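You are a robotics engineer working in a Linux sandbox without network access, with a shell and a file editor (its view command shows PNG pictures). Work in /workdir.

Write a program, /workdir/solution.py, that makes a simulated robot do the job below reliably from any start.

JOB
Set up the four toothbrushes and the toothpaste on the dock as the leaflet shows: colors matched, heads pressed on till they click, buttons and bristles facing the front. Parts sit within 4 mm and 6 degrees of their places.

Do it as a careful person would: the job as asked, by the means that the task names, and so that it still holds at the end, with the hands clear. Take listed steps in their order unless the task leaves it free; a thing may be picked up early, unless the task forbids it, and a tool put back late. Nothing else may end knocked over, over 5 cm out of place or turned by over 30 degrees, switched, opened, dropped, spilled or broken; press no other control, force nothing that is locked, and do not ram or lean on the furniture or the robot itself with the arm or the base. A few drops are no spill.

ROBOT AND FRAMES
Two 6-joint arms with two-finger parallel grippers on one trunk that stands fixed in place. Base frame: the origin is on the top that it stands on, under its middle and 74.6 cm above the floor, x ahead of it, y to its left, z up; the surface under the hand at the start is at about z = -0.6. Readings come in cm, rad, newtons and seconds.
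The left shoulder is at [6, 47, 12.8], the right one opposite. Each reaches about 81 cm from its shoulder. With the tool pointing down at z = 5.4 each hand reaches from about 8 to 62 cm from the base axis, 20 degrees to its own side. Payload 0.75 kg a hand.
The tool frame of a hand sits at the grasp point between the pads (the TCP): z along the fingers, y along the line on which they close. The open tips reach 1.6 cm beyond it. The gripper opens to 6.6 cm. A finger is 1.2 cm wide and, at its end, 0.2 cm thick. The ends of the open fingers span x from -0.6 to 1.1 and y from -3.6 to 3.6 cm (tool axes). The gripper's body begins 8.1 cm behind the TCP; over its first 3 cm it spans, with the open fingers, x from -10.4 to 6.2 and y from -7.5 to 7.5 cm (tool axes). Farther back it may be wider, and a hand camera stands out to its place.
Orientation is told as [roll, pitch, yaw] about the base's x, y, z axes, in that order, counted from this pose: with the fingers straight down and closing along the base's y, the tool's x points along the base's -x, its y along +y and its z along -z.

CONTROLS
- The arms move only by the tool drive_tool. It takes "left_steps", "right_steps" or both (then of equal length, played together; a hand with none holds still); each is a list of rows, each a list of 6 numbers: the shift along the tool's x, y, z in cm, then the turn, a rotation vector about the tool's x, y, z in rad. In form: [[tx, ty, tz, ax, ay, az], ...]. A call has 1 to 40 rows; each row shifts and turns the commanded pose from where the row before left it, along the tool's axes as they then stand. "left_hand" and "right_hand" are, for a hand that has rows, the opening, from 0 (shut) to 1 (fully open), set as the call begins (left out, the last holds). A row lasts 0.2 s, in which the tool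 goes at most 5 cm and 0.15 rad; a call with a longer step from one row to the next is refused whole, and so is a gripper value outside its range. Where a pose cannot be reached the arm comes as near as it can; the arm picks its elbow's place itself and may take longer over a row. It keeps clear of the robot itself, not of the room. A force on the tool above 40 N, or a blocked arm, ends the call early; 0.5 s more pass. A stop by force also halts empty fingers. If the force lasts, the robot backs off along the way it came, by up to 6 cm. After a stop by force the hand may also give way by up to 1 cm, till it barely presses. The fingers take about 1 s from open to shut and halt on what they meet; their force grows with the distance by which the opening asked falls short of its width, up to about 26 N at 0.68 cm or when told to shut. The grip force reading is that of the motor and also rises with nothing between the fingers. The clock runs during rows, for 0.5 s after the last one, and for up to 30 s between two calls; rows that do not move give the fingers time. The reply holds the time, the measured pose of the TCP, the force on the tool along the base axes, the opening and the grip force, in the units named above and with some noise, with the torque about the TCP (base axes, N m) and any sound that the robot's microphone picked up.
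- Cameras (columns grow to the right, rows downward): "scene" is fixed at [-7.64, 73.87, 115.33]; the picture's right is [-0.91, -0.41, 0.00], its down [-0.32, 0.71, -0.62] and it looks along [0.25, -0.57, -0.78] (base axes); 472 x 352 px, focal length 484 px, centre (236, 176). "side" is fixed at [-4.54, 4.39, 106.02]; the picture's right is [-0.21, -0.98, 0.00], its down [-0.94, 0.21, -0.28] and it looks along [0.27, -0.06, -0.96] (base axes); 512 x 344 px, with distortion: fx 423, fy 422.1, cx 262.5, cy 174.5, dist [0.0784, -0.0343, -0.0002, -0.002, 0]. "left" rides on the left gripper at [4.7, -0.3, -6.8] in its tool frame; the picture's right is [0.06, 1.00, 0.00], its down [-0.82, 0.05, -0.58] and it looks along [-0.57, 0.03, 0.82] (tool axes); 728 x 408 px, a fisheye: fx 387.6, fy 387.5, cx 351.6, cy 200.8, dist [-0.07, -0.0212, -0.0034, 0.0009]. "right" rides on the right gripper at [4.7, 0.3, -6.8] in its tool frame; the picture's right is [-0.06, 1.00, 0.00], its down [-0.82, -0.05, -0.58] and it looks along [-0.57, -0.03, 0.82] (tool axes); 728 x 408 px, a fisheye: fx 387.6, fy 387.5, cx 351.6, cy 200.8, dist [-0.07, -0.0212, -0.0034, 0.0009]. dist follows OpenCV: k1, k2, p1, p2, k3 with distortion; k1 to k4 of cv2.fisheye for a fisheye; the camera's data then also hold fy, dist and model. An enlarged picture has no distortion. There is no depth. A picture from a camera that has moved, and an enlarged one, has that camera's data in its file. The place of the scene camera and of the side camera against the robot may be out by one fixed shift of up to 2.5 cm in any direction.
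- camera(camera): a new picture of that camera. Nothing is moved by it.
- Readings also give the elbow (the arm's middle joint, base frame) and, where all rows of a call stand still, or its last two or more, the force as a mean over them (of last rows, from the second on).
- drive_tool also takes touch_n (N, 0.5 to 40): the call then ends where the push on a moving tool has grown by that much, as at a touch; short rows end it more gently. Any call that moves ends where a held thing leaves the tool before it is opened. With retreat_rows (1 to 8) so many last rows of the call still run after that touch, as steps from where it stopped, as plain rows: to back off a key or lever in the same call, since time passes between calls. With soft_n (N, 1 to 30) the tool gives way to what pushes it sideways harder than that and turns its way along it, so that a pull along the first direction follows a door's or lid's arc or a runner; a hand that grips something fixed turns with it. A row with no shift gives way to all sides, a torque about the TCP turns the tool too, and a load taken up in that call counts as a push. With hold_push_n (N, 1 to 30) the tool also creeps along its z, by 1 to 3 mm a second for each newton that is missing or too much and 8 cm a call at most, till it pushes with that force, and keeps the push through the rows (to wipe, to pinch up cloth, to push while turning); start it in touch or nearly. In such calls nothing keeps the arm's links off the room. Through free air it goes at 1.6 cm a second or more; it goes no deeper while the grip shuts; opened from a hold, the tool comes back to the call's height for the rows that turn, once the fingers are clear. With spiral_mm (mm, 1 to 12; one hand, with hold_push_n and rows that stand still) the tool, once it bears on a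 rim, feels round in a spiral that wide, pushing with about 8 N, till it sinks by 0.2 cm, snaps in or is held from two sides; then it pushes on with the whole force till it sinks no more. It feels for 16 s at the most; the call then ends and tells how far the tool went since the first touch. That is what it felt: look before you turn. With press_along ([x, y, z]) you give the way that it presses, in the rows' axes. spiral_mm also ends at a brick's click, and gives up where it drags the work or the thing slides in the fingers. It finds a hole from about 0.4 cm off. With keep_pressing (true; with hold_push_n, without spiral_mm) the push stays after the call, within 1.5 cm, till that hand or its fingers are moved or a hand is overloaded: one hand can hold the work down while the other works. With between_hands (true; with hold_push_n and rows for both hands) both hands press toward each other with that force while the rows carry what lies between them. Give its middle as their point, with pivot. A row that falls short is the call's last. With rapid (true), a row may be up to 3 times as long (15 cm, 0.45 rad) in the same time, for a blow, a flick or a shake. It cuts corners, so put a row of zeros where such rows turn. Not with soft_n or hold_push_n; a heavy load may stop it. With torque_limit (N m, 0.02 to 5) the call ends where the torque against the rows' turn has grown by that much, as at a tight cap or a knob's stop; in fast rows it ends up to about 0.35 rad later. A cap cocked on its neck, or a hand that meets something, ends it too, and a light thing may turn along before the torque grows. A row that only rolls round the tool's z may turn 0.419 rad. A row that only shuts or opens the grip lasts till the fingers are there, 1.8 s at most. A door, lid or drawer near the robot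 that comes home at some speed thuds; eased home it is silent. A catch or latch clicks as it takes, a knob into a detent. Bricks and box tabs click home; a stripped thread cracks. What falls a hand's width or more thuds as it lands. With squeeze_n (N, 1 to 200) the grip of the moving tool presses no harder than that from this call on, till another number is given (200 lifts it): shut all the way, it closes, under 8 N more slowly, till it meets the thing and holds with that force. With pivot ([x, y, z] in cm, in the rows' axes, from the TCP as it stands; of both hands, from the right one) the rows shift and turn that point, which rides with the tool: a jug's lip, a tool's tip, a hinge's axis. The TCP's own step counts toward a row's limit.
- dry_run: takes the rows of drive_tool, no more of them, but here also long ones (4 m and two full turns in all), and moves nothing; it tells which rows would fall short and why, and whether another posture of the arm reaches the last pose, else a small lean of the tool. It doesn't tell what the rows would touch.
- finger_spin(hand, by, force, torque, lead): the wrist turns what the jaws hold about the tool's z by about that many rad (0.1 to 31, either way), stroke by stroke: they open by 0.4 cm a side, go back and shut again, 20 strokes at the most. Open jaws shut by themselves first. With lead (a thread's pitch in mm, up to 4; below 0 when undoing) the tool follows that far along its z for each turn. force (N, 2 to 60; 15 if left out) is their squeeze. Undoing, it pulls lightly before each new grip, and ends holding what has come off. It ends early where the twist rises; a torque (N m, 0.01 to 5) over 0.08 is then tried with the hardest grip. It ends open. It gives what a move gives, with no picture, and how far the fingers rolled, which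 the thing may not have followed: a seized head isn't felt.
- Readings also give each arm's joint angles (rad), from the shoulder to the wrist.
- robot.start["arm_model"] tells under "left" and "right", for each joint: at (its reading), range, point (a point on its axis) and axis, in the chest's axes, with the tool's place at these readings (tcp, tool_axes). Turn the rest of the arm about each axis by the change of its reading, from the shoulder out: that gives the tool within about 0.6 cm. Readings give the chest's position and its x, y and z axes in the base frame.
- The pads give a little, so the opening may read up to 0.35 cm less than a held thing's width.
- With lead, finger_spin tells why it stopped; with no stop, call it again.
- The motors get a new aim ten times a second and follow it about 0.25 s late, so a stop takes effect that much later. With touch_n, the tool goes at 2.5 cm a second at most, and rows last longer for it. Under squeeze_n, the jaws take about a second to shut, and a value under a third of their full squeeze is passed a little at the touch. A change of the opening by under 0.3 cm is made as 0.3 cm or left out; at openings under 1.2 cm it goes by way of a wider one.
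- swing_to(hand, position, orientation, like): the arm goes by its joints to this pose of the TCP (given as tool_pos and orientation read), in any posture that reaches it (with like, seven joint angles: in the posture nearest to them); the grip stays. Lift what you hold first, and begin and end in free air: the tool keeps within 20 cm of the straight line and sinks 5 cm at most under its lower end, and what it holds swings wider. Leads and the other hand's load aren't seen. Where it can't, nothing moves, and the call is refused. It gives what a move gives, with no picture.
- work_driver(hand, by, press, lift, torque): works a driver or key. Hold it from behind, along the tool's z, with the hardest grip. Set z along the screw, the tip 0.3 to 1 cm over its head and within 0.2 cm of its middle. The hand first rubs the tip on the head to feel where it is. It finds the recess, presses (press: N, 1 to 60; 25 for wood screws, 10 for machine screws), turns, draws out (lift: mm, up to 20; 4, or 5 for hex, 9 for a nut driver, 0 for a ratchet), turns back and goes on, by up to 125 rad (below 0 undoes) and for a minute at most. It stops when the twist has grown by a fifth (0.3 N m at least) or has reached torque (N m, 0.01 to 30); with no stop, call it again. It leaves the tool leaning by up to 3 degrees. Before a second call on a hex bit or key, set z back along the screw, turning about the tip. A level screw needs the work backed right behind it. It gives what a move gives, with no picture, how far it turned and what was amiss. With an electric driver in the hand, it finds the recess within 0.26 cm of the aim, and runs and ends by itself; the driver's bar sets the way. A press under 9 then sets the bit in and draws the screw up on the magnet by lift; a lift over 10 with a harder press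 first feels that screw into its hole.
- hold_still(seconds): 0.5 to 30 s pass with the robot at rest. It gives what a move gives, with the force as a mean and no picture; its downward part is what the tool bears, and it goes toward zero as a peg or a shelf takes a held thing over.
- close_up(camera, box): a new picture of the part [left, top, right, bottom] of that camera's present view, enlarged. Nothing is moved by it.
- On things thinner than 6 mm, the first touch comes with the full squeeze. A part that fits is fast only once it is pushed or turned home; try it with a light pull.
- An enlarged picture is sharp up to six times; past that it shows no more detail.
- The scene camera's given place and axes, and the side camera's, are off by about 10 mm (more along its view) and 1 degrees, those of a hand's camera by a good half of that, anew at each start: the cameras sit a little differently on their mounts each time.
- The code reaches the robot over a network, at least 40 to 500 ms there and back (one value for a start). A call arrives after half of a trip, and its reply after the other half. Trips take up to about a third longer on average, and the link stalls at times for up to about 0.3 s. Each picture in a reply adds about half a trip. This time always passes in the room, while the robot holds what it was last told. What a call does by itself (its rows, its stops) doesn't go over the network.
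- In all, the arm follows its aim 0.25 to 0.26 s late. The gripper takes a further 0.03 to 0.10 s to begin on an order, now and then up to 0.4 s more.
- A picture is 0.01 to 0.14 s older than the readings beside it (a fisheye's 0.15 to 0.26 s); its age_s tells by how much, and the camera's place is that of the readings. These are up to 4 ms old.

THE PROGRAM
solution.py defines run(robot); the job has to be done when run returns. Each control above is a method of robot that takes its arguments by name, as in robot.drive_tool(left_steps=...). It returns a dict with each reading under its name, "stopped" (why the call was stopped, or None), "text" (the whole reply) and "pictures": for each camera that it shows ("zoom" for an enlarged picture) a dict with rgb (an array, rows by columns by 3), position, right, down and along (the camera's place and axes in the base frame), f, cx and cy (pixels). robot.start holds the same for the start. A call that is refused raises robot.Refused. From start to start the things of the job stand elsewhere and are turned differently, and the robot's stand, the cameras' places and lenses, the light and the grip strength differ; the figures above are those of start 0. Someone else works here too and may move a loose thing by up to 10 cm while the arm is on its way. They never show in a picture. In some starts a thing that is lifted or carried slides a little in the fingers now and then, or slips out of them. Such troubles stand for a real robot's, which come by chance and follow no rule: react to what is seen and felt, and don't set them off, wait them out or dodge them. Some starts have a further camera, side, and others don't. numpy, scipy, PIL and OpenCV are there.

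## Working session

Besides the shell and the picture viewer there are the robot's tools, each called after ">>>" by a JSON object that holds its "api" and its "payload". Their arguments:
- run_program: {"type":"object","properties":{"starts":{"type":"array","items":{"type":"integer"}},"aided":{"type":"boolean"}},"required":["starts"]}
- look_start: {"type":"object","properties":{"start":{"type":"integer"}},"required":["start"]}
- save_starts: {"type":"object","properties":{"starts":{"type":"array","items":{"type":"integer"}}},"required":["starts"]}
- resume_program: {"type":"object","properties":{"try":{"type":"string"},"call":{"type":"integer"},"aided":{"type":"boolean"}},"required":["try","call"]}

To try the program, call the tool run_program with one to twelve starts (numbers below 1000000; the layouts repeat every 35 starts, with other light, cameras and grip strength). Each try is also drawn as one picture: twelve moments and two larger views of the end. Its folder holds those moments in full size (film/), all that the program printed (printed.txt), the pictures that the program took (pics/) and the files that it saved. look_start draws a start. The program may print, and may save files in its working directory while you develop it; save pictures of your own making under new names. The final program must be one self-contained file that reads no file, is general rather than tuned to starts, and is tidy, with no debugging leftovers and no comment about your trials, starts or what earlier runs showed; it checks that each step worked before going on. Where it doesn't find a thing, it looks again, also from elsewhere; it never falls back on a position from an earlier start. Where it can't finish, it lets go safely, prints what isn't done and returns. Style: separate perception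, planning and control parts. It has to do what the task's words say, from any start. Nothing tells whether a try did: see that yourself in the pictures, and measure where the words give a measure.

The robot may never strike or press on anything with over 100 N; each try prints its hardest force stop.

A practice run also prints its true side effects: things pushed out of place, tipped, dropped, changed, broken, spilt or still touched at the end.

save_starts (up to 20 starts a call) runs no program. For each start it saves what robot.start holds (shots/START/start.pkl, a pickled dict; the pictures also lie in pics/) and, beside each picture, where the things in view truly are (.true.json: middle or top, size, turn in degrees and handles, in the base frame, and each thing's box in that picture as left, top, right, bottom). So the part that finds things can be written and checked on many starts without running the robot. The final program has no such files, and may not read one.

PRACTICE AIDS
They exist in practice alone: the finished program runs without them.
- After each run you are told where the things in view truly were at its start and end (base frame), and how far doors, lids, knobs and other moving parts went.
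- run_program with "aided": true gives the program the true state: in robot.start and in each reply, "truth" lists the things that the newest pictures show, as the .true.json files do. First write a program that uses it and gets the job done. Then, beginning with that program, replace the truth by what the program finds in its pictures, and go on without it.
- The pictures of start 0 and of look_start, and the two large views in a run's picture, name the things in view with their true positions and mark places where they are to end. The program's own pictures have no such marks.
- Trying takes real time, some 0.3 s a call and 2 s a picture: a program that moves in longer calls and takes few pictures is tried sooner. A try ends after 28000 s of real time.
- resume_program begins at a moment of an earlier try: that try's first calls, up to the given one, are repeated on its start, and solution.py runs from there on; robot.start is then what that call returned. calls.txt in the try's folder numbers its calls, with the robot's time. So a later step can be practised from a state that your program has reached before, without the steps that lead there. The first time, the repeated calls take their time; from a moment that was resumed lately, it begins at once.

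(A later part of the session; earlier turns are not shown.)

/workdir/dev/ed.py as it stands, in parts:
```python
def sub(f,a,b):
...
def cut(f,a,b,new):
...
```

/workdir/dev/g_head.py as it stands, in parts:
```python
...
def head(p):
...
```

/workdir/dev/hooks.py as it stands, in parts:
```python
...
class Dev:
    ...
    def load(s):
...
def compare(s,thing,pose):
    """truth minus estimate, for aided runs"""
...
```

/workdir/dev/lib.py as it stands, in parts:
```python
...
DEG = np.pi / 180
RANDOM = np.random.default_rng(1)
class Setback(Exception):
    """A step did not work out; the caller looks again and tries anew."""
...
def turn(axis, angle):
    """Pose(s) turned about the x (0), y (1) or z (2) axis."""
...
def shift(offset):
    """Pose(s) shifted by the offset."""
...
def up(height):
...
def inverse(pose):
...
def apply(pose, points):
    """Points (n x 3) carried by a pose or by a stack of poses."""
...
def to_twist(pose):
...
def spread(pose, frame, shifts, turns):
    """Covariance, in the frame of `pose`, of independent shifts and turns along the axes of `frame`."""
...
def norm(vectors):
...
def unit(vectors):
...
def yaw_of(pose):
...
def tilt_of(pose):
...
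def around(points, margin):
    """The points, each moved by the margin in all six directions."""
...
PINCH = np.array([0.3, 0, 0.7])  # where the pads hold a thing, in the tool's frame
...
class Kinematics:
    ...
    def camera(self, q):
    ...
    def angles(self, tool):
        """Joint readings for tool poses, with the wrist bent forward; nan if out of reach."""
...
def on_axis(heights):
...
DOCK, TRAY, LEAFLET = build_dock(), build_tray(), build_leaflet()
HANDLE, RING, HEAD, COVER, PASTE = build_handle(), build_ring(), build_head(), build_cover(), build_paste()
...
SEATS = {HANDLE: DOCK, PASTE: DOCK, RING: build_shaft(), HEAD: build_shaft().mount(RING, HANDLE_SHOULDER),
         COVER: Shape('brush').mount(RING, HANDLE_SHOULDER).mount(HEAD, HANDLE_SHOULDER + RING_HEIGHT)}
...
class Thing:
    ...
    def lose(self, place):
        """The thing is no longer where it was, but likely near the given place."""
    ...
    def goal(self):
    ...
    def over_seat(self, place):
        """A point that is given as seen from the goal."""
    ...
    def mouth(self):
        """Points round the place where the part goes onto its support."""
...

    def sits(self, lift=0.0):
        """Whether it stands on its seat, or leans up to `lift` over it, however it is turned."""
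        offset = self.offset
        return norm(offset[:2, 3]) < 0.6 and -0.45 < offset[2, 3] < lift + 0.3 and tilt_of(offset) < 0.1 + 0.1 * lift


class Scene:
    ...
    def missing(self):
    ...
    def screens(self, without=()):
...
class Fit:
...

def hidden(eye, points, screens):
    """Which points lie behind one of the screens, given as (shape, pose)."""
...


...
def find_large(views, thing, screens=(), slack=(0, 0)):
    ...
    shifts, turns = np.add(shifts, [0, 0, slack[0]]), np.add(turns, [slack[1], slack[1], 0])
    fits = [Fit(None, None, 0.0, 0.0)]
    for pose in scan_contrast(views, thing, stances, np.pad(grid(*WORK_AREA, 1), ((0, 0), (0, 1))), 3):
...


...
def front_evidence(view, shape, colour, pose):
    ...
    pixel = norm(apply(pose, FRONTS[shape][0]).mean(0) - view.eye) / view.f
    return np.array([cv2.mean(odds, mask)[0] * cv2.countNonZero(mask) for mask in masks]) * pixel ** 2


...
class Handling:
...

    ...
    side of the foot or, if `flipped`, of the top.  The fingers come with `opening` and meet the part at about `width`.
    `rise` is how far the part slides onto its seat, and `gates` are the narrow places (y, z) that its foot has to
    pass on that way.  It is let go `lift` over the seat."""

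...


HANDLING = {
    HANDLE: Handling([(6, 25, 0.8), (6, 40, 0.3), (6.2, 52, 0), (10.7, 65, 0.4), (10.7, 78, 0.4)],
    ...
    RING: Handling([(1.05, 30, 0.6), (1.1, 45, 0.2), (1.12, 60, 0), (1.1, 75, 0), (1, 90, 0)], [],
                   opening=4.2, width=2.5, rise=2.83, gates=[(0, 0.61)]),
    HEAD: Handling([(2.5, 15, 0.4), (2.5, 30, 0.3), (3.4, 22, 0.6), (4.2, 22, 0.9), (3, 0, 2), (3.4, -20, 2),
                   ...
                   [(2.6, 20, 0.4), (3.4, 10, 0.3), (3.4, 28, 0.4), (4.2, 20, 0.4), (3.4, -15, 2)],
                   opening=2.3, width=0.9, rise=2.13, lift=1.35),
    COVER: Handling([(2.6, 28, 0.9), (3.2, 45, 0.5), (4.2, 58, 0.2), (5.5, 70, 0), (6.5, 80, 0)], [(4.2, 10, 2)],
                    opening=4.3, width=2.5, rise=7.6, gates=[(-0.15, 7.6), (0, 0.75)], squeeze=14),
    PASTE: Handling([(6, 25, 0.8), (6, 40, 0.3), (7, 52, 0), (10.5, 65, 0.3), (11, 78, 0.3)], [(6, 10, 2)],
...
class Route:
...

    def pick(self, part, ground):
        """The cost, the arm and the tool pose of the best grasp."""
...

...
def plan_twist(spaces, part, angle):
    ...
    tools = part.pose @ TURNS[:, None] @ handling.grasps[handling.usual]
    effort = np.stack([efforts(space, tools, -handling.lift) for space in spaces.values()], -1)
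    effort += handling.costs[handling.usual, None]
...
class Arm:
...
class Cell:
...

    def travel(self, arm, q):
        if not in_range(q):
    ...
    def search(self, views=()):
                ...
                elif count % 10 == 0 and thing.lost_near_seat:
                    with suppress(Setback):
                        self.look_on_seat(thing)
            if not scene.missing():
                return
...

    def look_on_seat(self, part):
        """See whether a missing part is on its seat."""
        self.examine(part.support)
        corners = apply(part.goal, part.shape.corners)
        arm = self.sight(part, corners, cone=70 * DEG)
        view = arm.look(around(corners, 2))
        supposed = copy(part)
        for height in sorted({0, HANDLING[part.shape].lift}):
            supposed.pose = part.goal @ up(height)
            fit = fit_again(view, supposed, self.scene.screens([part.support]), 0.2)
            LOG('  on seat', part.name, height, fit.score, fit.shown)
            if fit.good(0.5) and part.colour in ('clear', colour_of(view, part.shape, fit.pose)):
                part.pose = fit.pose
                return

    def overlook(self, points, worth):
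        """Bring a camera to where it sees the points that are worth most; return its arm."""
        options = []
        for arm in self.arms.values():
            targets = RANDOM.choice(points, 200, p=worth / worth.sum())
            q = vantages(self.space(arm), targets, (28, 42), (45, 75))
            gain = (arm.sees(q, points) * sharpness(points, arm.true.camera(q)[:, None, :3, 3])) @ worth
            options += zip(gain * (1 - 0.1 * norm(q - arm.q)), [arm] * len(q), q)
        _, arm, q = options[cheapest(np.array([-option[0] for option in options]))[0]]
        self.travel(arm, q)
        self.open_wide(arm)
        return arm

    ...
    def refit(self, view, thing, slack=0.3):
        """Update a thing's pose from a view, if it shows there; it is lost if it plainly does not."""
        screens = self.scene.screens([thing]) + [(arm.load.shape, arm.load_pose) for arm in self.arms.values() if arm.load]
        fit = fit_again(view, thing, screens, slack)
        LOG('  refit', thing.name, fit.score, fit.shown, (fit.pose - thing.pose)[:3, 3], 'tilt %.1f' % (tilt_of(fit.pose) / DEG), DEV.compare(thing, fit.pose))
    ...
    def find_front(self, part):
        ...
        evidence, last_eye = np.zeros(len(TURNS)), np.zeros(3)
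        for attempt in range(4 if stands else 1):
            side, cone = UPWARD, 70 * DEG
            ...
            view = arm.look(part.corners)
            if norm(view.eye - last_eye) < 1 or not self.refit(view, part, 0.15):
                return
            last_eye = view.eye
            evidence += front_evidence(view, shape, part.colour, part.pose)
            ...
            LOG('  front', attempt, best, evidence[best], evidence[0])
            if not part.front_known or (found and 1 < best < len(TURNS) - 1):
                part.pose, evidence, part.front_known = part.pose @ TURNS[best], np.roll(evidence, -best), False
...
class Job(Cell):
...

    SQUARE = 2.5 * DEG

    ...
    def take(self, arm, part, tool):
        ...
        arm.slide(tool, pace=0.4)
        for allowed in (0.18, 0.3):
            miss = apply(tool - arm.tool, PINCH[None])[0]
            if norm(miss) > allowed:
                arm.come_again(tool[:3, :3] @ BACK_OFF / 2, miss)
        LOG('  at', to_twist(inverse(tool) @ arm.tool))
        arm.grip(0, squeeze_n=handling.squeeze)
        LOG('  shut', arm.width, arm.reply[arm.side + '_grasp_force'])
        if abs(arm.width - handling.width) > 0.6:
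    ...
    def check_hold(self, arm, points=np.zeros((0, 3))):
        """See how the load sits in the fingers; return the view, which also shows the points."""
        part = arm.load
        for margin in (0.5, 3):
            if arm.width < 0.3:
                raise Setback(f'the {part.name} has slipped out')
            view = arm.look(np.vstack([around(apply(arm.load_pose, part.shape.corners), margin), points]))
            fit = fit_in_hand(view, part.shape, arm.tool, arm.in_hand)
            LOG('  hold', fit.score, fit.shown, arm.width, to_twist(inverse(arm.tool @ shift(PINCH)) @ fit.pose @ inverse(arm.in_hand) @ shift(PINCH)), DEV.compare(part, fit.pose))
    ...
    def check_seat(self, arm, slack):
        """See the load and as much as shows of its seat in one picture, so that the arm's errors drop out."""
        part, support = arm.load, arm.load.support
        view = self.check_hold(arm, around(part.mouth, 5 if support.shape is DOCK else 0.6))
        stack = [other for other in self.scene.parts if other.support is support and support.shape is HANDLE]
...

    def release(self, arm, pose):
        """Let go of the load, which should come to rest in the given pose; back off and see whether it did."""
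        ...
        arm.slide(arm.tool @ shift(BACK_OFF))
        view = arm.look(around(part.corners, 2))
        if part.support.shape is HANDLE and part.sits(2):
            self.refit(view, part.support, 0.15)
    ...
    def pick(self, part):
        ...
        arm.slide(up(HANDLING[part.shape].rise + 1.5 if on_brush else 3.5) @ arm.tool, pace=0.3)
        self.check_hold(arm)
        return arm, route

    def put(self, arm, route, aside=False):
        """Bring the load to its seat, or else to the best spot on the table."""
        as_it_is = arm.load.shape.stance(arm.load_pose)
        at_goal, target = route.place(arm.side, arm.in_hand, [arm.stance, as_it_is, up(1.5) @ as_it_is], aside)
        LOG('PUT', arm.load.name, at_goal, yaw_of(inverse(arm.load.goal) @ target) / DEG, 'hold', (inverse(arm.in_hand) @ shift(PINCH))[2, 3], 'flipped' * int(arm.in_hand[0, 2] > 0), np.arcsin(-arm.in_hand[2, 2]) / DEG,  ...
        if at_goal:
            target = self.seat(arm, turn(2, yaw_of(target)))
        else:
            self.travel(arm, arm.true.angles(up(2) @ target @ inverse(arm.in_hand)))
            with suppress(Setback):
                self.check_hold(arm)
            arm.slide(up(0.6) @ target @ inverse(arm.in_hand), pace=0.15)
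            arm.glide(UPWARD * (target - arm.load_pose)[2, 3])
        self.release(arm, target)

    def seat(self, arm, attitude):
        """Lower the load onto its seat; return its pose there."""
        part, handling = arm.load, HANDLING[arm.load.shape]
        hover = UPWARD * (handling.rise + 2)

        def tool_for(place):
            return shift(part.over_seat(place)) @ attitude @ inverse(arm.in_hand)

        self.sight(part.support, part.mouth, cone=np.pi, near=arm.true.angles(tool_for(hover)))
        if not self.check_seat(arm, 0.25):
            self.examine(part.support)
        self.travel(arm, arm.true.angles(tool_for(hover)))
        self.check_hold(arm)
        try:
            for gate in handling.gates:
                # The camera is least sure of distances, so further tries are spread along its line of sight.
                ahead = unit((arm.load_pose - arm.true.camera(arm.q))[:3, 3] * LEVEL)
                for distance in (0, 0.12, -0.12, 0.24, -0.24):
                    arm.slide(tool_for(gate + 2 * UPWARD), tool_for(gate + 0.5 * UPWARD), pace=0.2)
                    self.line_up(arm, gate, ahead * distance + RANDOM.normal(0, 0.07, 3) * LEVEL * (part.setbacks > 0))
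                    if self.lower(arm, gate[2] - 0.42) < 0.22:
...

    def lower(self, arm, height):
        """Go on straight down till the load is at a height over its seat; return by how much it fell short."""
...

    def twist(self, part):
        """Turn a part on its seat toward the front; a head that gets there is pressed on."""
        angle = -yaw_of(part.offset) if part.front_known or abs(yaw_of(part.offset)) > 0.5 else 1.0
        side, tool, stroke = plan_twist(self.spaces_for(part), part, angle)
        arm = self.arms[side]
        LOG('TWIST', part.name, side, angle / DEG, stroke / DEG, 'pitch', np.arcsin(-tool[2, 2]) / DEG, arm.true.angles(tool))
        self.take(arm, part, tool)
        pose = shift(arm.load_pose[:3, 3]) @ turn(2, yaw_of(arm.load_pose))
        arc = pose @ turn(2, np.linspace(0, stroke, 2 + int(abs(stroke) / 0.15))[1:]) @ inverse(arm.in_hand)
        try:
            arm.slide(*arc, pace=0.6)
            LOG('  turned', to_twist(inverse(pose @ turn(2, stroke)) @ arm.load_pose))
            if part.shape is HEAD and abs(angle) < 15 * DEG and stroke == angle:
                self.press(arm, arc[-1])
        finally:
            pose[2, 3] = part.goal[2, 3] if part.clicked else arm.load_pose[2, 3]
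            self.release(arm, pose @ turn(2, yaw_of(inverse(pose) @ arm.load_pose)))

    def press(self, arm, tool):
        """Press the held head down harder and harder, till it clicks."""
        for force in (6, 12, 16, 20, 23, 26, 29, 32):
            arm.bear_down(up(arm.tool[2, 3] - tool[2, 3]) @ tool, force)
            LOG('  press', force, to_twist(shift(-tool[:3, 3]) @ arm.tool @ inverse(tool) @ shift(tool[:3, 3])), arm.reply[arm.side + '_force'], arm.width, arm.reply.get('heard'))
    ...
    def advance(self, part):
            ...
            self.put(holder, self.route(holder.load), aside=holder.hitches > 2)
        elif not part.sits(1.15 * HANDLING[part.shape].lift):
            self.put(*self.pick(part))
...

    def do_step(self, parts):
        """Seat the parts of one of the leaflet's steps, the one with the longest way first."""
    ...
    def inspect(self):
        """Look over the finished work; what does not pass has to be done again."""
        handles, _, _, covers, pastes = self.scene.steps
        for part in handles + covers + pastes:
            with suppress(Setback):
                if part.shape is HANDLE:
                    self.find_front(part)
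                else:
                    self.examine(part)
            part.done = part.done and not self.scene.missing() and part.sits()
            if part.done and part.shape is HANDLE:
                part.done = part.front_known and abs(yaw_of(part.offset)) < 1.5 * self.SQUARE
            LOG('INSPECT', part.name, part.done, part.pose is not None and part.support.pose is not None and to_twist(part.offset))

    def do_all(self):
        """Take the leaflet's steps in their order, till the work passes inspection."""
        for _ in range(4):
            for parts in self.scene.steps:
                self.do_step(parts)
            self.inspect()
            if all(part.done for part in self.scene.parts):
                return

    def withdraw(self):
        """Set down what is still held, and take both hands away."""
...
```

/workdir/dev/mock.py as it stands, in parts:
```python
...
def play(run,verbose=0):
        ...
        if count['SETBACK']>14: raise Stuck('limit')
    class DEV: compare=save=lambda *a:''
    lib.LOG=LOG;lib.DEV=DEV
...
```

```bash
cd /workdir && for s in 15 5; do awk '/PICK clear/{k=1} /PICK teal/{k=0} k' runs/034_start$s/log.txt | grep -E "down|PUT|SETB|DONE" | awk '{$2="";$3="";print}' | sed -E 's/([0-9]\.[0-9]{2})[0-9]+/\1/g; s/\[ /[/g; s/ \]/]/g; s/ +/ /g; s/(\b)0\./\1./g' | cut -c1-48 | tr '\n' ';'; echo; echo; done; grep -n "brush head\|head cover" shots/0/pics/*scene*.true.json | head -3; python3 - <<'E'
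import json,glob
T=json.load(open(glob.glob('/workdir/shots/0/pics/*scene*.true.json')[0]))
T=T if isinstance(T,list) else T.get('things',T)
for t in T:
    if 'head' in t['name']: print(t)
E
```

```text
640 PUT clear cover True -10.0 hold 2.69 28.08 [;654 down 7.18 [.02 -.15 7.21] tilt .3 [13.8, 16.;662 down .33 [-.07 .04 .57] tilt 1.2 [2.1, 2.0, ;670 down .33 [-.08 .02 .32] tilt .7 [2.5, 1.9, 4;672 down .05 [-.07 .03 -.05] tilt .9 [-3.9, -5.9;675 DONE clear cover [-.04 .06 -.02 .00 .00 -.17;686 PUT clear cover True -170.0 hold 4.10 57.43 ;696 down 7.18 [.07 -.13 7.21] tilt .2 [5.6, 24.8;706 down .33 [.07 .14 .78] tilt 1.1 [3.0, 18.8, ;716 down .33 [-.52 -.35 .75] tilt 9.6 [2.7, 14.0;728 down .33 [1.82 1.43 1.21] tilt 3.0 [1.2, 12.;740 down .33 [.41 .26 .85] tilt 6.2 [1.9, 12.8, ;750 SETBACK the clear cover does not sit well in;750 PUT clear cover True -90.0 hold 9.22 40.50 [;761 SETBACK the clear cover does not sit well in;761 PUT clear cover True -130.0 hold 8.61 56.59 ;764 SETBACK the clear cover does not sit well in;764 PUT clear cover False -108.30 hold 8.61 56.5;776 SETBACK the clear cover is not where it was;788 PUT clear cover True -160.0 hold 5.35 70.64 ;796 down 7.18 [.05 -.20 7.07] tilt .3 [5.8, 22.1;800 down .33 [-.01 .01 .55] tilt .3 [4.2, 17.6, ;802 down .05 [-.02 -.00 .51] tilt .4 [4.4, 13.1,;803 SETBACK the clear cover did not go home;803 PUT clear cover True -160.0 hold 5.31 69.84 ;817 down 7.18 [-.08 -.17 7.10] tilt .5 [5.7, 22.;821 down .33 [.00 -.08 .34] tilt .3 [4.6, 20.6, ;823 down .05 [.03 -.11 .05] tilt .0 [4.4, 19.9, ;826 DONE clear cover [.00 -.00 .00 .00 .01 -2.79;837 PUT clear cover True 100.0 hold 5.13 69.75 [;851 down 7.18 [.13 -.07 7.20] tilt .1 [3.8, 17.9;857 down .33 [.03 .17 .59] tilt .1 [1.9, 9.5, 9.;865 down .33 [.06 .21 .51] tilt .3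 [.1, 4.8, 7.2;867 down .05 [.05 .31 .43] tilt 2.2 [.6, 9.2, 14;870 DONE clear cover [.20 .16 .22 .03 -.00 1.74];882 PUT clear cover True -110.0 hold 5.36 70.42 ;896 down 7.18 [-.08 -.09 7.17] tilt 2.0 [7.9, -1;904 down .33 [.01 -.21 .78] tilt 1.5 [8.1, -10.4;910 down .33 [.03 -.29 .82] tilt .3 [6.5, -7.7, ;918 down .33 [.05 .05 .73] tilt 1.0 [7.5, -13.2,;930 down .33 [-.14 -.29 .70] tilt 3.6 [3.6, -3.0;938 down .33 [.28 .01 .71] tilt .9 [6.2, -7.6, 1;939 SETBACK the clear cover does not go on;939 PUT clear cover True -120.0 hold 5.39 64.86 ;949 down 7.18 [-.12 -.10 7.18] tilt .1 [11.7, -1;961 down .33 [-.10 -.11 .65] tilt .1 [9.3, -13.4;969 down .33 [.10 -.09 .61] tilt .9 [6.6, -9.3, ;977 down .33 [.14 -.02 .62] tilt .9 [10.3, -10.9;985 down .33 [.00 -.17 .56] tilt .8 [6.5, -7.6, ;991 down .33 [.22 .09 .62] tilt 1.5 [9.1, -12.7,;992 SETBACK the clear cover does not go on;992 PUT clear cover True -110.0 hold 5.33 64.96 ;1000 down 7.18 [-.07 -.09 7.18] tilt 2.2 [11.1, ;1010 down .33 [.10 -.05 .58] tilt 2.5 [4.3, -5.3;1018 down .33 [-.20 -.16 .65] tilt .4 [3.5, -3.4;1026 down .33 [.06 .06 .42] tilt .4 [1.9, -2.8, ;1028 down .05 [.02 .10 .18] tilt 2.0 [-.1, -.1, ;1031 DONE clear cover [-.05 -.07 .03 .00 .02 -1.;

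660 PUT clear cover True -40.0 hold 5.62 66.61 [;670 down 7.18 [.00 -.16 7.06] tilt .5 [3.0, 17.3;676 down .33 [-.03 -.05 .31] tilt 1.9 [3.7, 14.0;678 down .05 [-.03 .01 .27] tilt 2.2 [2.9, 12.7,;681 DONE clear cover [.07 .17 -.11 .01 -.01 -.69;697 PUT clear cover True 100.0 hold 2.76 30.07 [;705 down 7.18 [-.18 -.11 7.03] tilt .4 [16.8, 15;715 down .33 [.01 .08 .68] tilt .7 [.5, .3, 4.4];723 down .33 [-.09 .30 .65] tilt .6 [2.5, 2.7, 5;735 down .33 [.16 -.02 .94] tilt .5 [4.3, 2.8, 3;745 down .33 [-.15 .24 .64] tilt .3 [2.6, 1.8, 5;757 down .33 [-.08 -.18 .23] tilt 1.9 [1.3, -.5,;759 down .05 [-.08 -.12 .24] tilt 2.1 [-.4, -1.0;774 PUT clear cover True 120.0 hold 5.41 70.30 [;788 down 7.18 [-.17 .05 7.16] tilt 2.5 [11.1, -1;796 down .33 [-.12 -.01 .40] tilt .1 [5.2, -8.2,;798 down .05 [-.11 .05 .20] tilt 2.8 [4.7, -7.2,;801 DONE clear cover [-.14 -.15 -.01 .02 -.01 2.;812 PUT clear cover True 150.0 hold 4.17 56.93 [;828 down 7.18 [-.01 -.31 7.13] tilt .1 [8.8, 16.;836 down .33 [-.06 .01 .46] tilt .3 [.1, -.3, 4.;838 down .05 [-.07 -.02 .01] tilt .3 [-1.1, -1.7;841 DONE clear cover [-.05 -.00 -.04 -.00 .00 2.;851 PUT clear cover True -.0 hold 3.23 45.24 [.9;865 down 7.18 [-.01 -.16 7.20] tilt .2 [11.0, 15;871 down .33 [-.07 -.03 .44] tilt .2 [.5, -.7, 4;873 down .05 [-.05 -.00 .01] tilt .3 [.5, -.5, 4;876 DONE clear cover [-.04 .17 .04 .01 . .] None;

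1:{"time_s": 0.0, "things": [{"name": "charging dock", "centre": [31.5, 2.5, 1.5], "size": [32.0, 9.0, 4.2], "yaw": -102.0, "tilt": 0, "foot_top_z": [-0.6, 3.6], "box": [180, 156, 265, 240]}, {"name": "toothbrush handle", "centre": [16.7, 20.8, 6.9], "size": [2.9, 2.9, 15.0], "yaw": -98.0, "tilt": 0, "foot_top_z": [-0.6, 14.4], "box": [240, 238, 252, 272]}, {"name": "marker ring", "centre": [29.2, -30.6, 1.2], "size": [2.6, 2.6, 0.7], "yaw": -90.0, "tilt": 0, "foot_top_z": [0.8, 1.5], "box": [271, 117, 279, 124]}, {"name": "head cover", "centre": [43.3, -22.2, 3.6], "size": [2.6, 2.6, 8.4], "yaw": 163.0, "tilt": 0, "foot_top_z": [-0.6, 7.8], "box": [223, 108, 229, 131]}, {"name": "toothbrush handle", "centre": [25.1, 27.3, 6.9], "size": [2.9, 2.9, 15.0], "yaw": -61.0, "tilt": 0, "foot_top_z": [-0.6, 14.4], "box": [198, 247, 211, 281]}, {"name": "marker ring", "centre": [29.1, -19.6, 1.2], "size": [2.6, 2.6, 0.7], "yaw": -90.0, "tilt": 0, "foot_top_z": [0.8, 1.5], "box": [258, 140, 266, 147]}, {"name": "head cover", "centre": [30.1, -45.7, 3.6], "size": [2.6, 2.6, 8.4], "yaw": -96.0, "tilt": 0, "foot_top_z": [-0.6, 7.8], "box": [285, 75, 294, 97]}, {"name": "toothbrush handle", "centre": [38.7, 41.4, 6.9], "size": [2.9, 2.9, 15.0], "yaw": -101.0, "tilt": 0, "foot_top_z": [-0.6, 14.4], "box": [118, 274, 138, 307]}, {"name": "marker ring", "centre": [29.2, -36.1, 1.2], "size": [2.6, 2.6, 0.7], "yaw": -90.0, "tilt": 0, "foot_top_z": [0.8, 1.5], "box": [277, 106, 285, 113]}, {"name": "head cover", "centre": [7.4, -30.9, 3.6], "size": [2.6, 2.6, 8.4], "yaw": -145.0, "tilt": 0, "foot_top_z": [-0.6, 7.8], "box": [334, 124, 347, 147]}, {"name": "toothbrush handle", "centre": [25.4, 33.6, 6.9], "size": [2.9, 2.9, 15.0], "yaw": -94.0, "tilt": 0, "foot_top_z": [-0.6, 14.4], "box": [184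, 268, 199, 301]}, {"name": "marker ring", "centre": [29.2, -25.1, 1.2], "size": [2.6, 2.6, 0.7], "yaw": -90.0, "tilt": 0, "foot_top_z": [0.8, 1.5], "box": [264, 128, 273, 136]}, {"name": "head cover", "centre": [17.6, -5.9, 3.6], "size": [2.6, 2.6, 8.4], "yaw": 34.0, "tilt": 0, "foot_top_z": [-0.6, 7.8], "box": [275, 172, 286, 195]}, {"name": "toothpaste dispenser", "centre": [36.5, 28.1, 6.5], "size": [3.6, 3.6, 14.2], "yaw": -177.0, "tilt": 0, "foot_top_z": [-0.6, 13.6], "box": [153, 229, 173, 268]}, {"name": "brush head", "centre": [21.8, -24.8, 0.7], "size": [2.0, 2.0, 7.6], "yaw": -77.0, "tilt": 97, "foot_top_z": [-1.0, 2.5], "box": [277, 138, 301, 143]}, {"name": "brush head", "centre": [23.7, -36.2, 4.0], "size": [2.0, 2.0, 7.6], "yaw": -90.0, "tilt": 0, "foot_top_z": [0.2, 7.8], "box": [294, 99, 301, 119]}]}
{'name': 'head cover', 'centre': [43.3, -22.2, 3.6], 'size': [2.6, 2.6, 8.4], 'yaw': 163.0, 'tilt': 0, 'foot_top_z': [-0.6, 7.8], 'box': [223, 108, 229, 131]}
{'name': 'head cover', 'centre': [30.1, -45.7, 3.6], 'size': [2.6, 2.6, 8.4], 'yaw': -96.0, 'tilt': 0, 'foot_top_z': [-0.6, 7.8], 'box': [285, 75, 294, 97]}
{'name': 'head cover', 'centre': [7.4, -30.9, 3.6], 'size': [2.6, 2.6, 8.4], 'yaw': -145.0, 'tilt': 0, 'foot_top_z': [-0.6, 7.8], 'box': [334, 124, 347, 147]}
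{'name': 'head cover', 'centre': [17.6, -5.9, 3.6], 'size': [2.6, 2.6, 8.4], 'yaw': 34.0, 'tilt': 0, 'foot_top_z': [-0.6, 7.8], 'box': [275, 172, 286, 195]}
{'name': 'brush head', 'centre': [21.8, -24.8, 0.7], 'size': [2.0, 2.0, 7.6], 'yaw': -77.0, 'tilt': 97, 'foot_top_z': [-1.0, 2.5], 'box': [277, 138, 301, 143]}
{'name': 'brush head', 'centre': [23.7, -36.2, 4.0], 'size': [2.0, 2.0, 7.6], 'yaw': -90.0, 'tilt': 0, 'foot_top_z': [0.2, 7.8], 'box': [294, 99, 301, 119]}
```

```bash
cd /workdir && cp -r src /tmp/src_before_035 && cat dev/ed.py && cat > /tmp/e1.py <<'E'
from ed import sub,cut
# perception
cut('37','def fit_in_hand','    return moved if moved.score > unmoved.score + 0.08 else unmoved','@@')
E
grep -n "def spread" -A12 src/00_geometry.py; grep -n "^def up" -A4 src/00_geometry.py;  grep -n "def stance" -A14 src/10_shapes.py; grep -n "def distance" -A16 src/10_shapes.py
```

```text
def sub(f,a,b):
    import glob
    f=glob.glob('/workdir/src/%s*'%f)[0] if '/' not in f else f
    s=open(f).read();assert s.count(a)==1,(f,s.count(a),a);open(f,'w').write(s.replace(a,b))
def cut(f,a,b,new):
    import glob
    f=glob.glob('/workdir/src/%s*'%f)[0] if '/' not in f else f
    s=open(f).read();i=s.index(a);j=s.index(b,i+1) if b else len(s);open(f,'w').write(s[:i]+new+s[j:])
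85:def spread(pose, frame, shifts, turns):
86-    """Covariance, in the frame of `pose`, of independent shifts and turns along the axes of `frame`."""
87-    root = adjoint(inverse(pose) @ frame) * np.r_[np.broadcast_to(shifts, 3), np.broadcast_to(turns, 3)]
88-    return root @ root.T
89-
90-
91-def norm(vectors):
92-    return np.sqrt(np.einsum('...i,...i', vectors, vectors))
93-
94-
95-def unit(vectors):
96-    return vectors / (norm(vectors)[..., None] + 1e-12)
97-
55:def up(height):
56-    return shift([0, 0, height])
57-
58-
59-def inverse(pose):
--
111:def upright(x, y, yaw, z=0.0):
112-    return shift([x, y, z]) @ turn(2, yaw)
113-
114-
115-def between(first, last, shares):
88:    def stance(self, pose):
89-        """The pose, shifted to rest on the origin."""
90-        return shift(-np.r_[apply(pose, self.bounds).mean(0)[:2], apply(pose, self.hull)[:, 2].min()]) @ pose
91-
92-    def radius(self, z):
93-        return np.interp(z, self.cones[:, [2, 4]].ravel(), self.cones[:, [3, 5]].ravel())
94-
95-    def distance(self, points, far):
96-        """Distance of points from the solids, up to `far`."""
97-        near = ((points > self.bounds[0] - far) & (points < self.bounds[1] + far)).all(-1)
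98-        p = points[near][:, None]
99-        x, y, z0, r0, z1, r1 = self.cones.T
100-        z = np.clip(p[..., 2], z0, z1)
101-        outward = np.hypot(p[..., 0] - x, p[..., 1] - y) - r0 - (r1 - r0) * (z - z0) / (z1 - z0)
102-        result = np.full(points.shape[:-1], float(far))
95:    def distance(self, points, far):
96-        """Distance of points from the solids, up to `far`."""
97-        near = ((points > self.bounds[0] - far) & (points < self.bounds[1] + far)).all(-1)
98-        p = points[near][:, None]
99-        x, y, z0, r0, z1, r1 = self.cones.T
100-        z = np.clip(p[..., 2], z0, z1)
101-        outward = np.hypot(p[..., 0] - x, p[..., 1] - y) - r0 - (r1 - r0) * (z - z0) / (z1 - z0)
102-        result = np.full(points.shape[:-1], float(far))
103-        result[near] = np.hstack([np.hypot(np.maximum(outward, 0), p[..., 2] - z),
104-                                  norm(p - np.clip(p, self.boxes[:, 0], self.boxes[:, 1]))]).min(1, initial=far)
105-        return result
106-
107-    def edges(self, eye):
108-        """All edge samples (point, tangent, weight) for an eye in the shape's frame, hidden or not."""
109-        x, y, z, r, slope, weight = self.flanks.T
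110-        toward = np.arctan2(eye[1] - y, eye[0] - x)
111-        cosine = (r + slope * (eye[2] - z)) / (np.hypot(eye[0] - x, eye[1] - y) + 1e-9)
```

```bash
cd /workdir && cat > dev/holds.py <<'E'
import glob,re,sys,numpy as np
out={}
for r in glob.glob('/workdir/runs/%s*/log.txt'%sys.argv[1]):
    kind=None
    for l in open(r):
        m=re.search(r'(PICK|TWIST) \w+ (\w+)',l)
        if m: kind=m[2];first=True
        w=l.split()
        if len(w)>5 and w[3]=='hold':
            d=np.array(re.findall(r'\[([^\]]*)\]',l)[0].split(),float)
            out.setdefault((kind,'first' if first else 'later'),[]).append((float(w[4]),float(w[5]),np.linalg.norm(d[:3]),np.degrees(np.linalg.norm(d[3:]))));first=False
        if len(w)>5 and w[3]=='seat': out.setdefault((kind,'seat'),[]).append((float(w[4]),float(w[5]),np.linalg.norm(np.array(re.findall(r'\[([^\]]*)\]',l)[0].split(),float)),0))
for k,v in sorted(out.items()):
    v=np.array(v);print(k,len(v),'score',np.percentile(v[:,0],[0,10,50]).round(2),'shown',np.percentile(v[:,1],[0,10,50]).round(2),'shift',np.percentile(v[:,2],[50,90,100]).round(2),'turn',np.percentile(v[:,3],[50,90,100]).round(1))
E
python3 dev/holds.py 034
```

```text
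('cover', 'first') 22 score [0.62 0.65 0.76] shown [0.55 0.63 0.72] shift [0.13 0.27 0.33] turn [0.7 1.8 3.4]
('cover', 'later') 505 score [0.27 0.62 0.76] shown [0.2  0.61 0.71] shift [0.02 0.22 3.47] turn [ 0.3  2.5 34.1]
('cover', 'seat') 341 score [0.   0.   0.69] shown [0.   0.   0.12] shift [0.04 0.12 0.36] turn [0. 0. 0.]
('handle', 'first') 16 score [0.81 0.83 0.88] shown [0.3  0.3  0.47] shift [0.07 0.1  0.13] turn [0.4 0.8 1.2]
('handle', 'later') 118 score [0.74 0.81 0.85] shown [0.3  0.39 0.49] shift [0.01 0.03 0.21] turn [0.1 0.2 0.5]
('handle', 'seat') 69 score [0.   0.66 0.8 ] shown [0.   0.05 0.11] shift [0.04 0.09 0.16] turn [0. 0. 0.]
('head', 'first') 17 score [0.76 0.78 0.88] shown [0.23 0.42 0.77] shift [0.1  0.19 0.28] turn [1.5 3.1 7.6]
('head', 'later') 168 score [0.7  0.74 0.87] shown [0.22 0.51 0.77] shift [0.01 0.06 0.2 ] turn [0.2 0.8 4.5]
('head', 'seat') 107 score [0.   0.   0.78] shown [0.   0.   0.14] shift [0.03 0.11 0.28] turn [0. 0. 0.]
('ring', 'first') 17 score [0.67 0.7  0.73] shown [0.77 0.78 0.79] shift [0.06 0.1  0.14] turn [0.3 0.5 0.8]
('ring', 'later') 118 score [0.57 0.6  0.64] shown [0.77 0.77 0.79] shift [0.01 0.02 0.05] turn [0.1 0.2 0.4]
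('ring', 'seat') 67 score [0.8  0.82 0.87] shown [0.41 0.43 0.47] shift [0.04 0.12 0.22] turn [0. 0. 0.]
('toothpaste', 'first') 3 score [0.8 0.8 0.8] shown [0.5  0.52 0.56] shift [0.04 0.07 0.08] turn [0.4 0.5 0.5]
('toothpaste', 'later') 42 score [0.76 0.78 0.82] shown [0.5  0.51 0.57] shift [0.01 0.02 0.02] turn [0.1 0.2 0.4]
('toothpaste', 'seat') 29 score [0.63 0.66 0.71] shown [0.04 0.07 0.08] shift [0.03 0.08 0.17] turn [0. 0. 0.]
```

```bash
cd /workdir && cat > /tmp/e1.py <<'E'
from ed import sub,cut
cut('37','def fit_in_hand','','''def fit_in_hand(view, shape, tool, in_hand, screens):
    """Fit a held part where it was in the hand; only a clearly better fit shows that it has slid or swung."""
    pinch = tool @ shift(PINCH)

    def fit_from(slide, swing, slack):
        pose = pinch @ turn(1, swing) @ shift(-PINCH) @ in_hand @ up(slide)
        return fit_shape([view], shape, pose, spread(pose, pinch, [slack, 0.05, slack], [0.02, 0.3 * slack, 0.02]), screens)

    def merit(fit):
        pinched = shape.distance(apply(inverse(fit.pose) @ tool, PINCH[None]), 1)[0] < 0.6
        return fit.score * (pinched and fit.shown > 0.6 * unmoved.shown)

    unmoved = fit_from(0, 0, 0.12)
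    if unmoved.score > 0.75:
        return unmoved
    moved = max((fit_from(slide * shape.height, swing, 0.35) for slide in (0.07, 0, -0.07, -0.14, -0.21)
                 for swing in (-0.5, -0.25, 0, 0.25, 0.5)), key=merit)
    return moved if merit(moved) > max(unmoved.score + 0.12, 0.58) else unmoved


def fit_on_seat(view, part, screens):
    """Fit a part on its seat, where it may have stuck on its way down."""
    poses = part.goal @ shift(on_axis([0, 0.5, 1, 1.5]))
    fits = [fit_shape([view], part.shape, pose, spread(pose, pose, [0.1, 0.1, 0.25], [0.015, 0.015, 1e-4]), screens)
            for pose in poses]
    return max(fits, key=lambda fit: fit.score)
''')
sub('38','''    return np.array([cv2.mean(odds, mask)[0] * cv2.countNonZero(mask) for mask in masks]) * pixel ** 2
''','''    areas = np.array([cv2.mean(odds, mask)[0] * cv2.countNonZero(mask) for mask in masks]) * pixel ** 2
    # Toward a handle's edge, shade and background pass for a button.
    facing = -unit((inverse(pose @ TURNS) @ view.pose)[:, :2, 3])[:, 1]
    return np.where((facing > 0.5) | (shape is HEAD), areas, np.minimum(areas, 0))
''')
# handling
cut('55','    `rise` is how far','HANDLING = {','''    `rise` is how far the part slides onto its seat, and `gate` is the narrow place (y, z) that its foot has to
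    pass on that way.  It is let go `lift` over the seat."""

    def __init__(self, holds, flipped, opening, width, rise, gate=None, squeeze=200, lift=0.0):
        heights, pitches, self.costs = np.array(holds + flipped, float).T
        flips = np.pi * (np.arange(len(heights)) >= len(holds))
        self.grasps = shift(on_axis(heights)) @ turn(1, (90 + pitches) * DEG) @ turn(2, flips) @ shift(-PINCH)
        self.usual = (flips == 0) & (pitches > 10)
        self.opening, self.width, self.squeeze = opening, width, squeeze
        self.rise, self.gate, self.lift = rise, np.r_[0, gate or (0, rise)], lift


''')
sub('55','gates=[(0, 0.61)]','gate=(0, 0.61)')
sub('55','lift=1.35','lift=1.6')
sub('55','gates=[(-0.15, 7.6), (0, 0.75)], squeeze=14','gate=(-0.15, 7.6), squeeze=14, lift=1.8')
sub('55','efforts(space, tools, -handling.lift)','efforts(space, tools, -0.9 * handling.lift)')
sub('15','''    def sits(self, lift=0.0):
        """Whether it stands on its seat, or leans up to `lift` over it, however it is turned."""
        offset = self.offset
''','''    def sits(self, lift=0.0):
        """Whether it stands on its seat, or leans up to `lift` over it, however it is turned."""
        if self.pose is None or self.support.pose is None:
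            return False
        offset = self.offset
''')
# looking
cut('80','    def look_on_seat','    def overlook','''    def look_on_seat(self, part):
        """See from low down whether a part is on its seat, and how deep."""
        corners = apply(part.goal, part.shape.corners)
        arm = self.sight(part, corners, side=-UPWARD, cone=118 * DEG)
        self.open_wide(arm)
        view = arm.look(around(corners, 1.5))
        fit = fit_on_seat(view, part, self.scene.screens([part])) if self.fit_seat(view, part, 0.2) else NO_FIT
        LOG('  on seat', part.name, fit.score, fit.shown, fit.pose is not None and (to_twist(inverse(part.goal) @ fit.pose), DEV.compare(part, fit.pose)), 'elev %.0f' % (np.arcsin(unit(view.eye - corners.mean(0))[2]) / DEG))
        SHOW('refit', view, (part.shape, fit.pose))
        if fit.good(0.4) and part.colour in ('clear', colour_of(view, part.shape, fit.pose)):
            part.pose = fit.pose
        else:
            part.lose(corners.mean(0))

    def fit_seat(self, view, part, slack):
        """Update the pose of a part's support from what a view shows of it near the seat; return whether it did."""
        support = part.support
        stack = [other for other in self.scene.parts if other is part or other.support is support and support.shape is HANDLE]
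        doubt = spread(support.pose, shift(part.mouth.mean(0)), slack, [0.004, 0.004, slack / 15 * (support.shape is DOCK)])
        fit = fit_shape([view], SEATS[part.shape], support.pose, doubt, self.screens(stack + [support]))
        LOG('  seat', fit.score, fit.shown, ((fit.pose - part.support.pose) @ part.seat @ shift(HANDLING[part.shape].gate))[:3, 3], 'tilt %.1f' % (tilt_of(fit.pose) / DEG), 'eye', view.eye - part.goal[:3, 3])
        SHOW('hold', view, (part.shape, None), (SEATS[part.shape], fit.pose))
        if fit.good(0.08):
            support.pose = fit.pose
        return fit.good(0.08)

''')
sub('80','''                    with suppress(Setback):
                        self.look_on_seat(thing)''','''                    with suppress(Setback):
                        self.examine(thing.support)
                        self.look_on_seat(thing)''')
sub('80','''    def travel(self, arm, q):''','''    def screens(self, without):
        """The solids that hide other things, an opaque load among them."""
        loads = [(arm.load.shape, arm.load_pose) for arm in self.arms.values() if arm.load and arm.load.shape is not COVER]
        return self.scene.screens(without) + loads

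    def travel(self, arm, q):''')
sub('80','''        screens = self.scene.screens([thing]) + [(arm.load.shape, arm.load_pose) for arm in self.arms.values() if arm.load]
        fit = fit_again(view, thing, screens, slack)''','''        fit = fit_again(view, thing, self.screens([thing]), slack)''')
sub('80','for attempt in range(4 if stands else 1)','for attempt in range(5 if stands else 1)')
sub('80','if not part.front_known or (found and 1 < best < len(TURNS) - 1):','if not part.front_known or evidence[0] < -0.5 or (found and 1 < best < len(TURNS) - 1):')
sub('30','''def hidden(''','''NO_FIT = Fit(None, None, 0.0, 0.0)


def hidden(''')
sub('37','[Fit(None, None, 0.0, 0.0)]','[NO_FIT]')
# job
cut('90','        for allowed in (0.18, 0.3):',"        LOG('  at'",'''        miss = apply(tool - arm.tool, PINCH[None])[0]
        if norm(miss) > 0.18:
            arm.come_again(tool[:3, :3] @ BACK_OFF / 2, np.clip(miss, -0.3, 0.3))
        if norm(apply(tool - arm.tool, PINCH[None])[0]) > 0.35:
            arm.slide(up(0.05) @ arm.tool)  # something is in the way, so stop leaning on it
''')
sub('90','fit_in_hand(view, part.shape, arm.tool, arm.in_hand)','fit_in_hand(view, part.shape, arm.tool, arm.in_hand, self.scene.screens())')
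cut('90','        part, support = arm.load, arm.load.support\n        view = self.check_hold','    def release','''        part = arm.load
        return self.fit_seat(self.check_hold(arm, around(part.mouth, 5 if part.support.shape is DOCK else 0.6)), part, slack)

''')
cut('90','        view = arm.look(around(part.corners, 2))\n','    def pick','''        if part.shape is COVER and part.sits(2):
            self.look_on_seat(part)
            return
        view = arm.look(around(part.corners, 2))
        if part.support.shape is HANDLE and part.sits(2):
            self.refit(view, part.support, 0.15)
        if not self.refit(view, part, 0.2) and part.pose is not None:
            self.examine(part)

''')
sub('90','[arm.stance, as_it_is, up(1.5) @ as_it_is]','[arm.stance, *(shift(on_axis([0, 1.5, 4])) @ as_it_is)]')
cut('90','        self.check_hold(arm)\n        try:\n            for gate','    def lower','''        self.check_hold(arm)
        gate, safe_height = handling.gate, arm.tool[2, 3]
        try:
            # The camera is least sure of distances, so further tries are spread along its line of sight.
            ahead = unit((arm.load_pose - arm.true.camera(arm.q))[:3, 3] * LEVEL)
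            for distance in (0, 0.12, -0.12, 0.24, -0.24):
                if tilt_of(arm.load_pose) > 8 * DEG:
                    raise Setback(f'the {part.name} has swung in the fingers')
                arm.slide(tool_for(gate + 2 * UPWARD), tool_for(gate + 0.5 * UPWARD), pace=0.2)
                aside = ahead * distance + RANDOM.normal(0, 0.07, 3) * LEVEL * (part.setbacks > 0)
                self.line_up(arm, gate + 0.5 * UPWARD, aside)
                if self.lower(arm, gate[2] - 0.42) < 0.22:
                    break
            else:
                raise Setback(f'the {part.name} does not go on')
            if self.lower(arm, handling.lift + 0.05) > 0.4:
                raise Setback(f'the {part.name} did not go home')
            if part.shape is COVER and DEV.line_up:
                self.line_up(arm, UPWARD * handling.lift)
        except Setback:
            rise = max(safe_height - arm.tool[2, 3], part.over_seat(hover)[2] - arm.load_pose[2, 3])
            arm.slide(up(rise) @ arm.tool, pace=0.3)
            raise
        return shift(part.over_seat(UPWARD * handling.lift)) @ attitude

    def line_up(self, arm, place, aside=0):
        """Come down to a place over the seat again and again, till the load's foot is seen right there."""
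        for allowed in (0.05, 0.06, 0.08, 0.12, np.inf):
            self.check_seat(arm, 0.1)
            miss = arm.load.over_seat(place) + aside - arm.load_pose[:3, 3]
            LOG('  over', miss, aside)
            if norm(miss) > 1:
                raise Setback(f'the {arm.load.name} has slid in the fingers')
            if norm(miss * [1, 1, 0.12]) < allowed:
                return
            arm.come_again(2.6 * UPWARD, miss)

''')
cut('90','    def twist','    def press','''    def twist(self, part):
        """Turn a part on its seat toward the front; a head that is square with its handle is pressed on."""
        angle = -yaw_of(part.offset) if part.front_known or abs(yaw_of(part.offset)) > 0.5 else 1.0
        ready = part.shape is HEAD and abs(angle) < 2 * self.SQUARE + 0.3 * DEG * part.tries
        # A head rubs on its shaft, so it is eased up; if it is wedged there, a push keeps the handle from turning.
        rise = 0 if part.shape is HANDLE or ready else 0.12 if part.offset[2, 3] > 1.2 else -0.3
        side, tool, stroke = plan_twist(self.spaces_for(part), part, angle)
        arm = self.arms[side]
        LOG('TWIST', part.name, side, angle / DEG, stroke / DEG, 'rise', rise, 'z', part.offset[2, 3], 'pitch', np.arcsin(-tool[2, 2]) / DEG, arm.true.angles(tool))
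        self.take(arm, part, tool)
        pose = shift(arm.load_pose[:3, 3]) @ turn(2, yaw_of(arm.load_pose))
        arc = up(rise) @ pose @ turn(2, np.linspace(0, stroke, 2 + int(abs(stroke) / 0.15))) @ inverse(arm.in_hand)
        try:
            arm.slide(*arc, pace=0.6)
            LOG('  turned', to_twist(inverse(pose @ turn(2, stroke)) @ arm.load_pose))
            if ready:
                self.press(arm, arc[-1])
        finally:
            pose[2, 3] = part.goal[2, 3] if part.clicked else arm.load_pose[2, 3]
            self.release(arm, pose @ turn(2, yaw_of(inverse(pose) @ arm.load_pose)))

''')
sub('90','(6, 12, 16, 20, 23, 26, 29, 32)','(6, 12, 16, 20, 23, 26, 29, 32, 35)')
cut('90','        elif not part.sits(1.15','    def do_step','''        elif not part.sits(1.8 * (part.shape is HEAD)):
            self.put(*self.pick(part))
        elif part.shape is HANDLE:
            self.square_handle(part)
        elif part.shape is HEAD:
            self.fasten_head(part)
        else:
            part.done = True

    def is_square(self, handle, leeway=1.0):
        return handle.sits() and handle.front_known and abs(yaw_of(handle.offset)) < leeway * self.SQUARE

    def square_handle(self, handle):
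        self.find_front(handle)
        handle.done = self.is_square(handle, 1 + handle.tries / 20)
        if not handle.done:
            self.twist(handle)

    def fasten_head(self, head):
        handle = head.support
        self.find_front(handle)
        self.find_front(head)
        LOG('  skew', yaw_of(head.offset) / DEG, 'handle', yaw_of(handle.offset) / DEG, head.front_known, handle.front_known, 'z', head.offset[2, 3])
        if head.clicked:
            # The two now turn as one, so they share what angle is left between them.
            skew = np.clip(yaw_of(head.offset), -0.2, 0.2) * head.front_known
            handle.seat = shift(handle.seat[:3, 3]) @ turn(2, -0.4 * skew)
            head.done, handle.done = True, self.is_square(handle)
        else:
            self.twist(head if handle.front_known else handle)

''')
sub('90','SQUARE = 2.5 * DEG','SQUARE = 2 * DEG')
cut('90','        handles, _, _, covers, pastes','    def withdraw','''        handles, _, _, covers, pastes = self.scene.steps
        for parts, look in ((handles, self.find_front), (covers, self.look_on_seat), (pastes, self.examine)):
            for part in parts:
                if not self.scene.missing():
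                    with suppress(Setback):
                        look(part)
                    part.done = self.is_square(part, 1.6) if part.shape is HANDLE else part.sits()
                    LOG('INSPECT', part.name, part.done, part.sits(9) and to_twist(part.offset))

    def open_steps(self):
        return [parts for parts in self.scene.steps if not all(part.done for part in parts)]

    def do_all(self):
        """Take the leaflet's steps in their order, till the work passes inspection."""
        for _ in range(4):
            while self.open_steps():
                self.do_step(self.open_steps()[0])
            self.inspect()
            if not self.open_steps():
                return

''')
sub('80','''            if norm(view.eye - last_eye) < 1 or not self.refit(view, part, 0.15):
                return
''','''            if norm(view.eye - last_eye) < 1:
                return
            if not self.refit(view, part, 0.15):
                self.examine(part)
                continue
''')
E
PYTHONPATH=dev python3 /tmp/e1.py && sed -i "s/s.n=0;/s.n=0;s.line_up=True;/" dev/hooks.py && sed -i "s/class DEV: compare=save=lambda \*a:''/class DEV: compare=save=lambda *a:'';line_up=True/" dev/mock.py && python3 dev/build.py && cat src/20_view.py | sed -n 1,40p
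```

```text
# ======================================================================================
# Perception
# ======================================================================================

# Colours as log(red / green) and log(blue / green).
TINTS = {'blue': (-0.4, 0.7), 'pink': (0.26, 0.08), 'green': (-0.56, -0.5), 'orange': (0.44, -0.6),
         'teal': (-1.1, 0.03), 'wood': (0.08, -0.17)}


class View:
    """An undistorted picture with its camera's pose and the colour that white has in that camera.

    `free` marks the pixels that the fingers leave."""

    def __init__(self, picture, pose, white):
        self.white = white
        light = cv2.GaussianBlur(np.square(picture['rgb'], dtype=np.float32), (0, 0), 0.8)
        self.rgb = np.rint(np.sqrt(light)).astype(np.uint8)
        self.f = picture['f']
        self.centre = np.array([picture['cx'], picture['cy']]) - 0.5
        self.size = np.array(self.rgb.shape[1::-1])
        self.free = np.pad(np.ones(self.size[::-1] - 2, np.uint8), 1)
        self.place(pose)

    def place(self, pose):
        self.pose, self.back, self.eye = pose, inverse(pose), pose[:3, 3]

    def coarsened(self, f):
        """The view with a focal length of at most f."""
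        if f >= self.f:
            return self
        view = copy(self)
        view.size = (self.size * f / self.f).astype(int)
        view.rgb = cv2.resize(self.rgb, view.size, interpolation=cv2.INTER_AREA)
        view.free = cv2.resize(self.free, view.size, interpolation=cv2.INTER_NEAREST)
        view.f, view.centre = self.f * view.size[0] / self.size[0], (self.centre + 0.5) * view.size / self.size - 0.5
        return view

    def project(self, points):
        local = points @ self.back[:3, :3].T + self.back[:3, 3]
```

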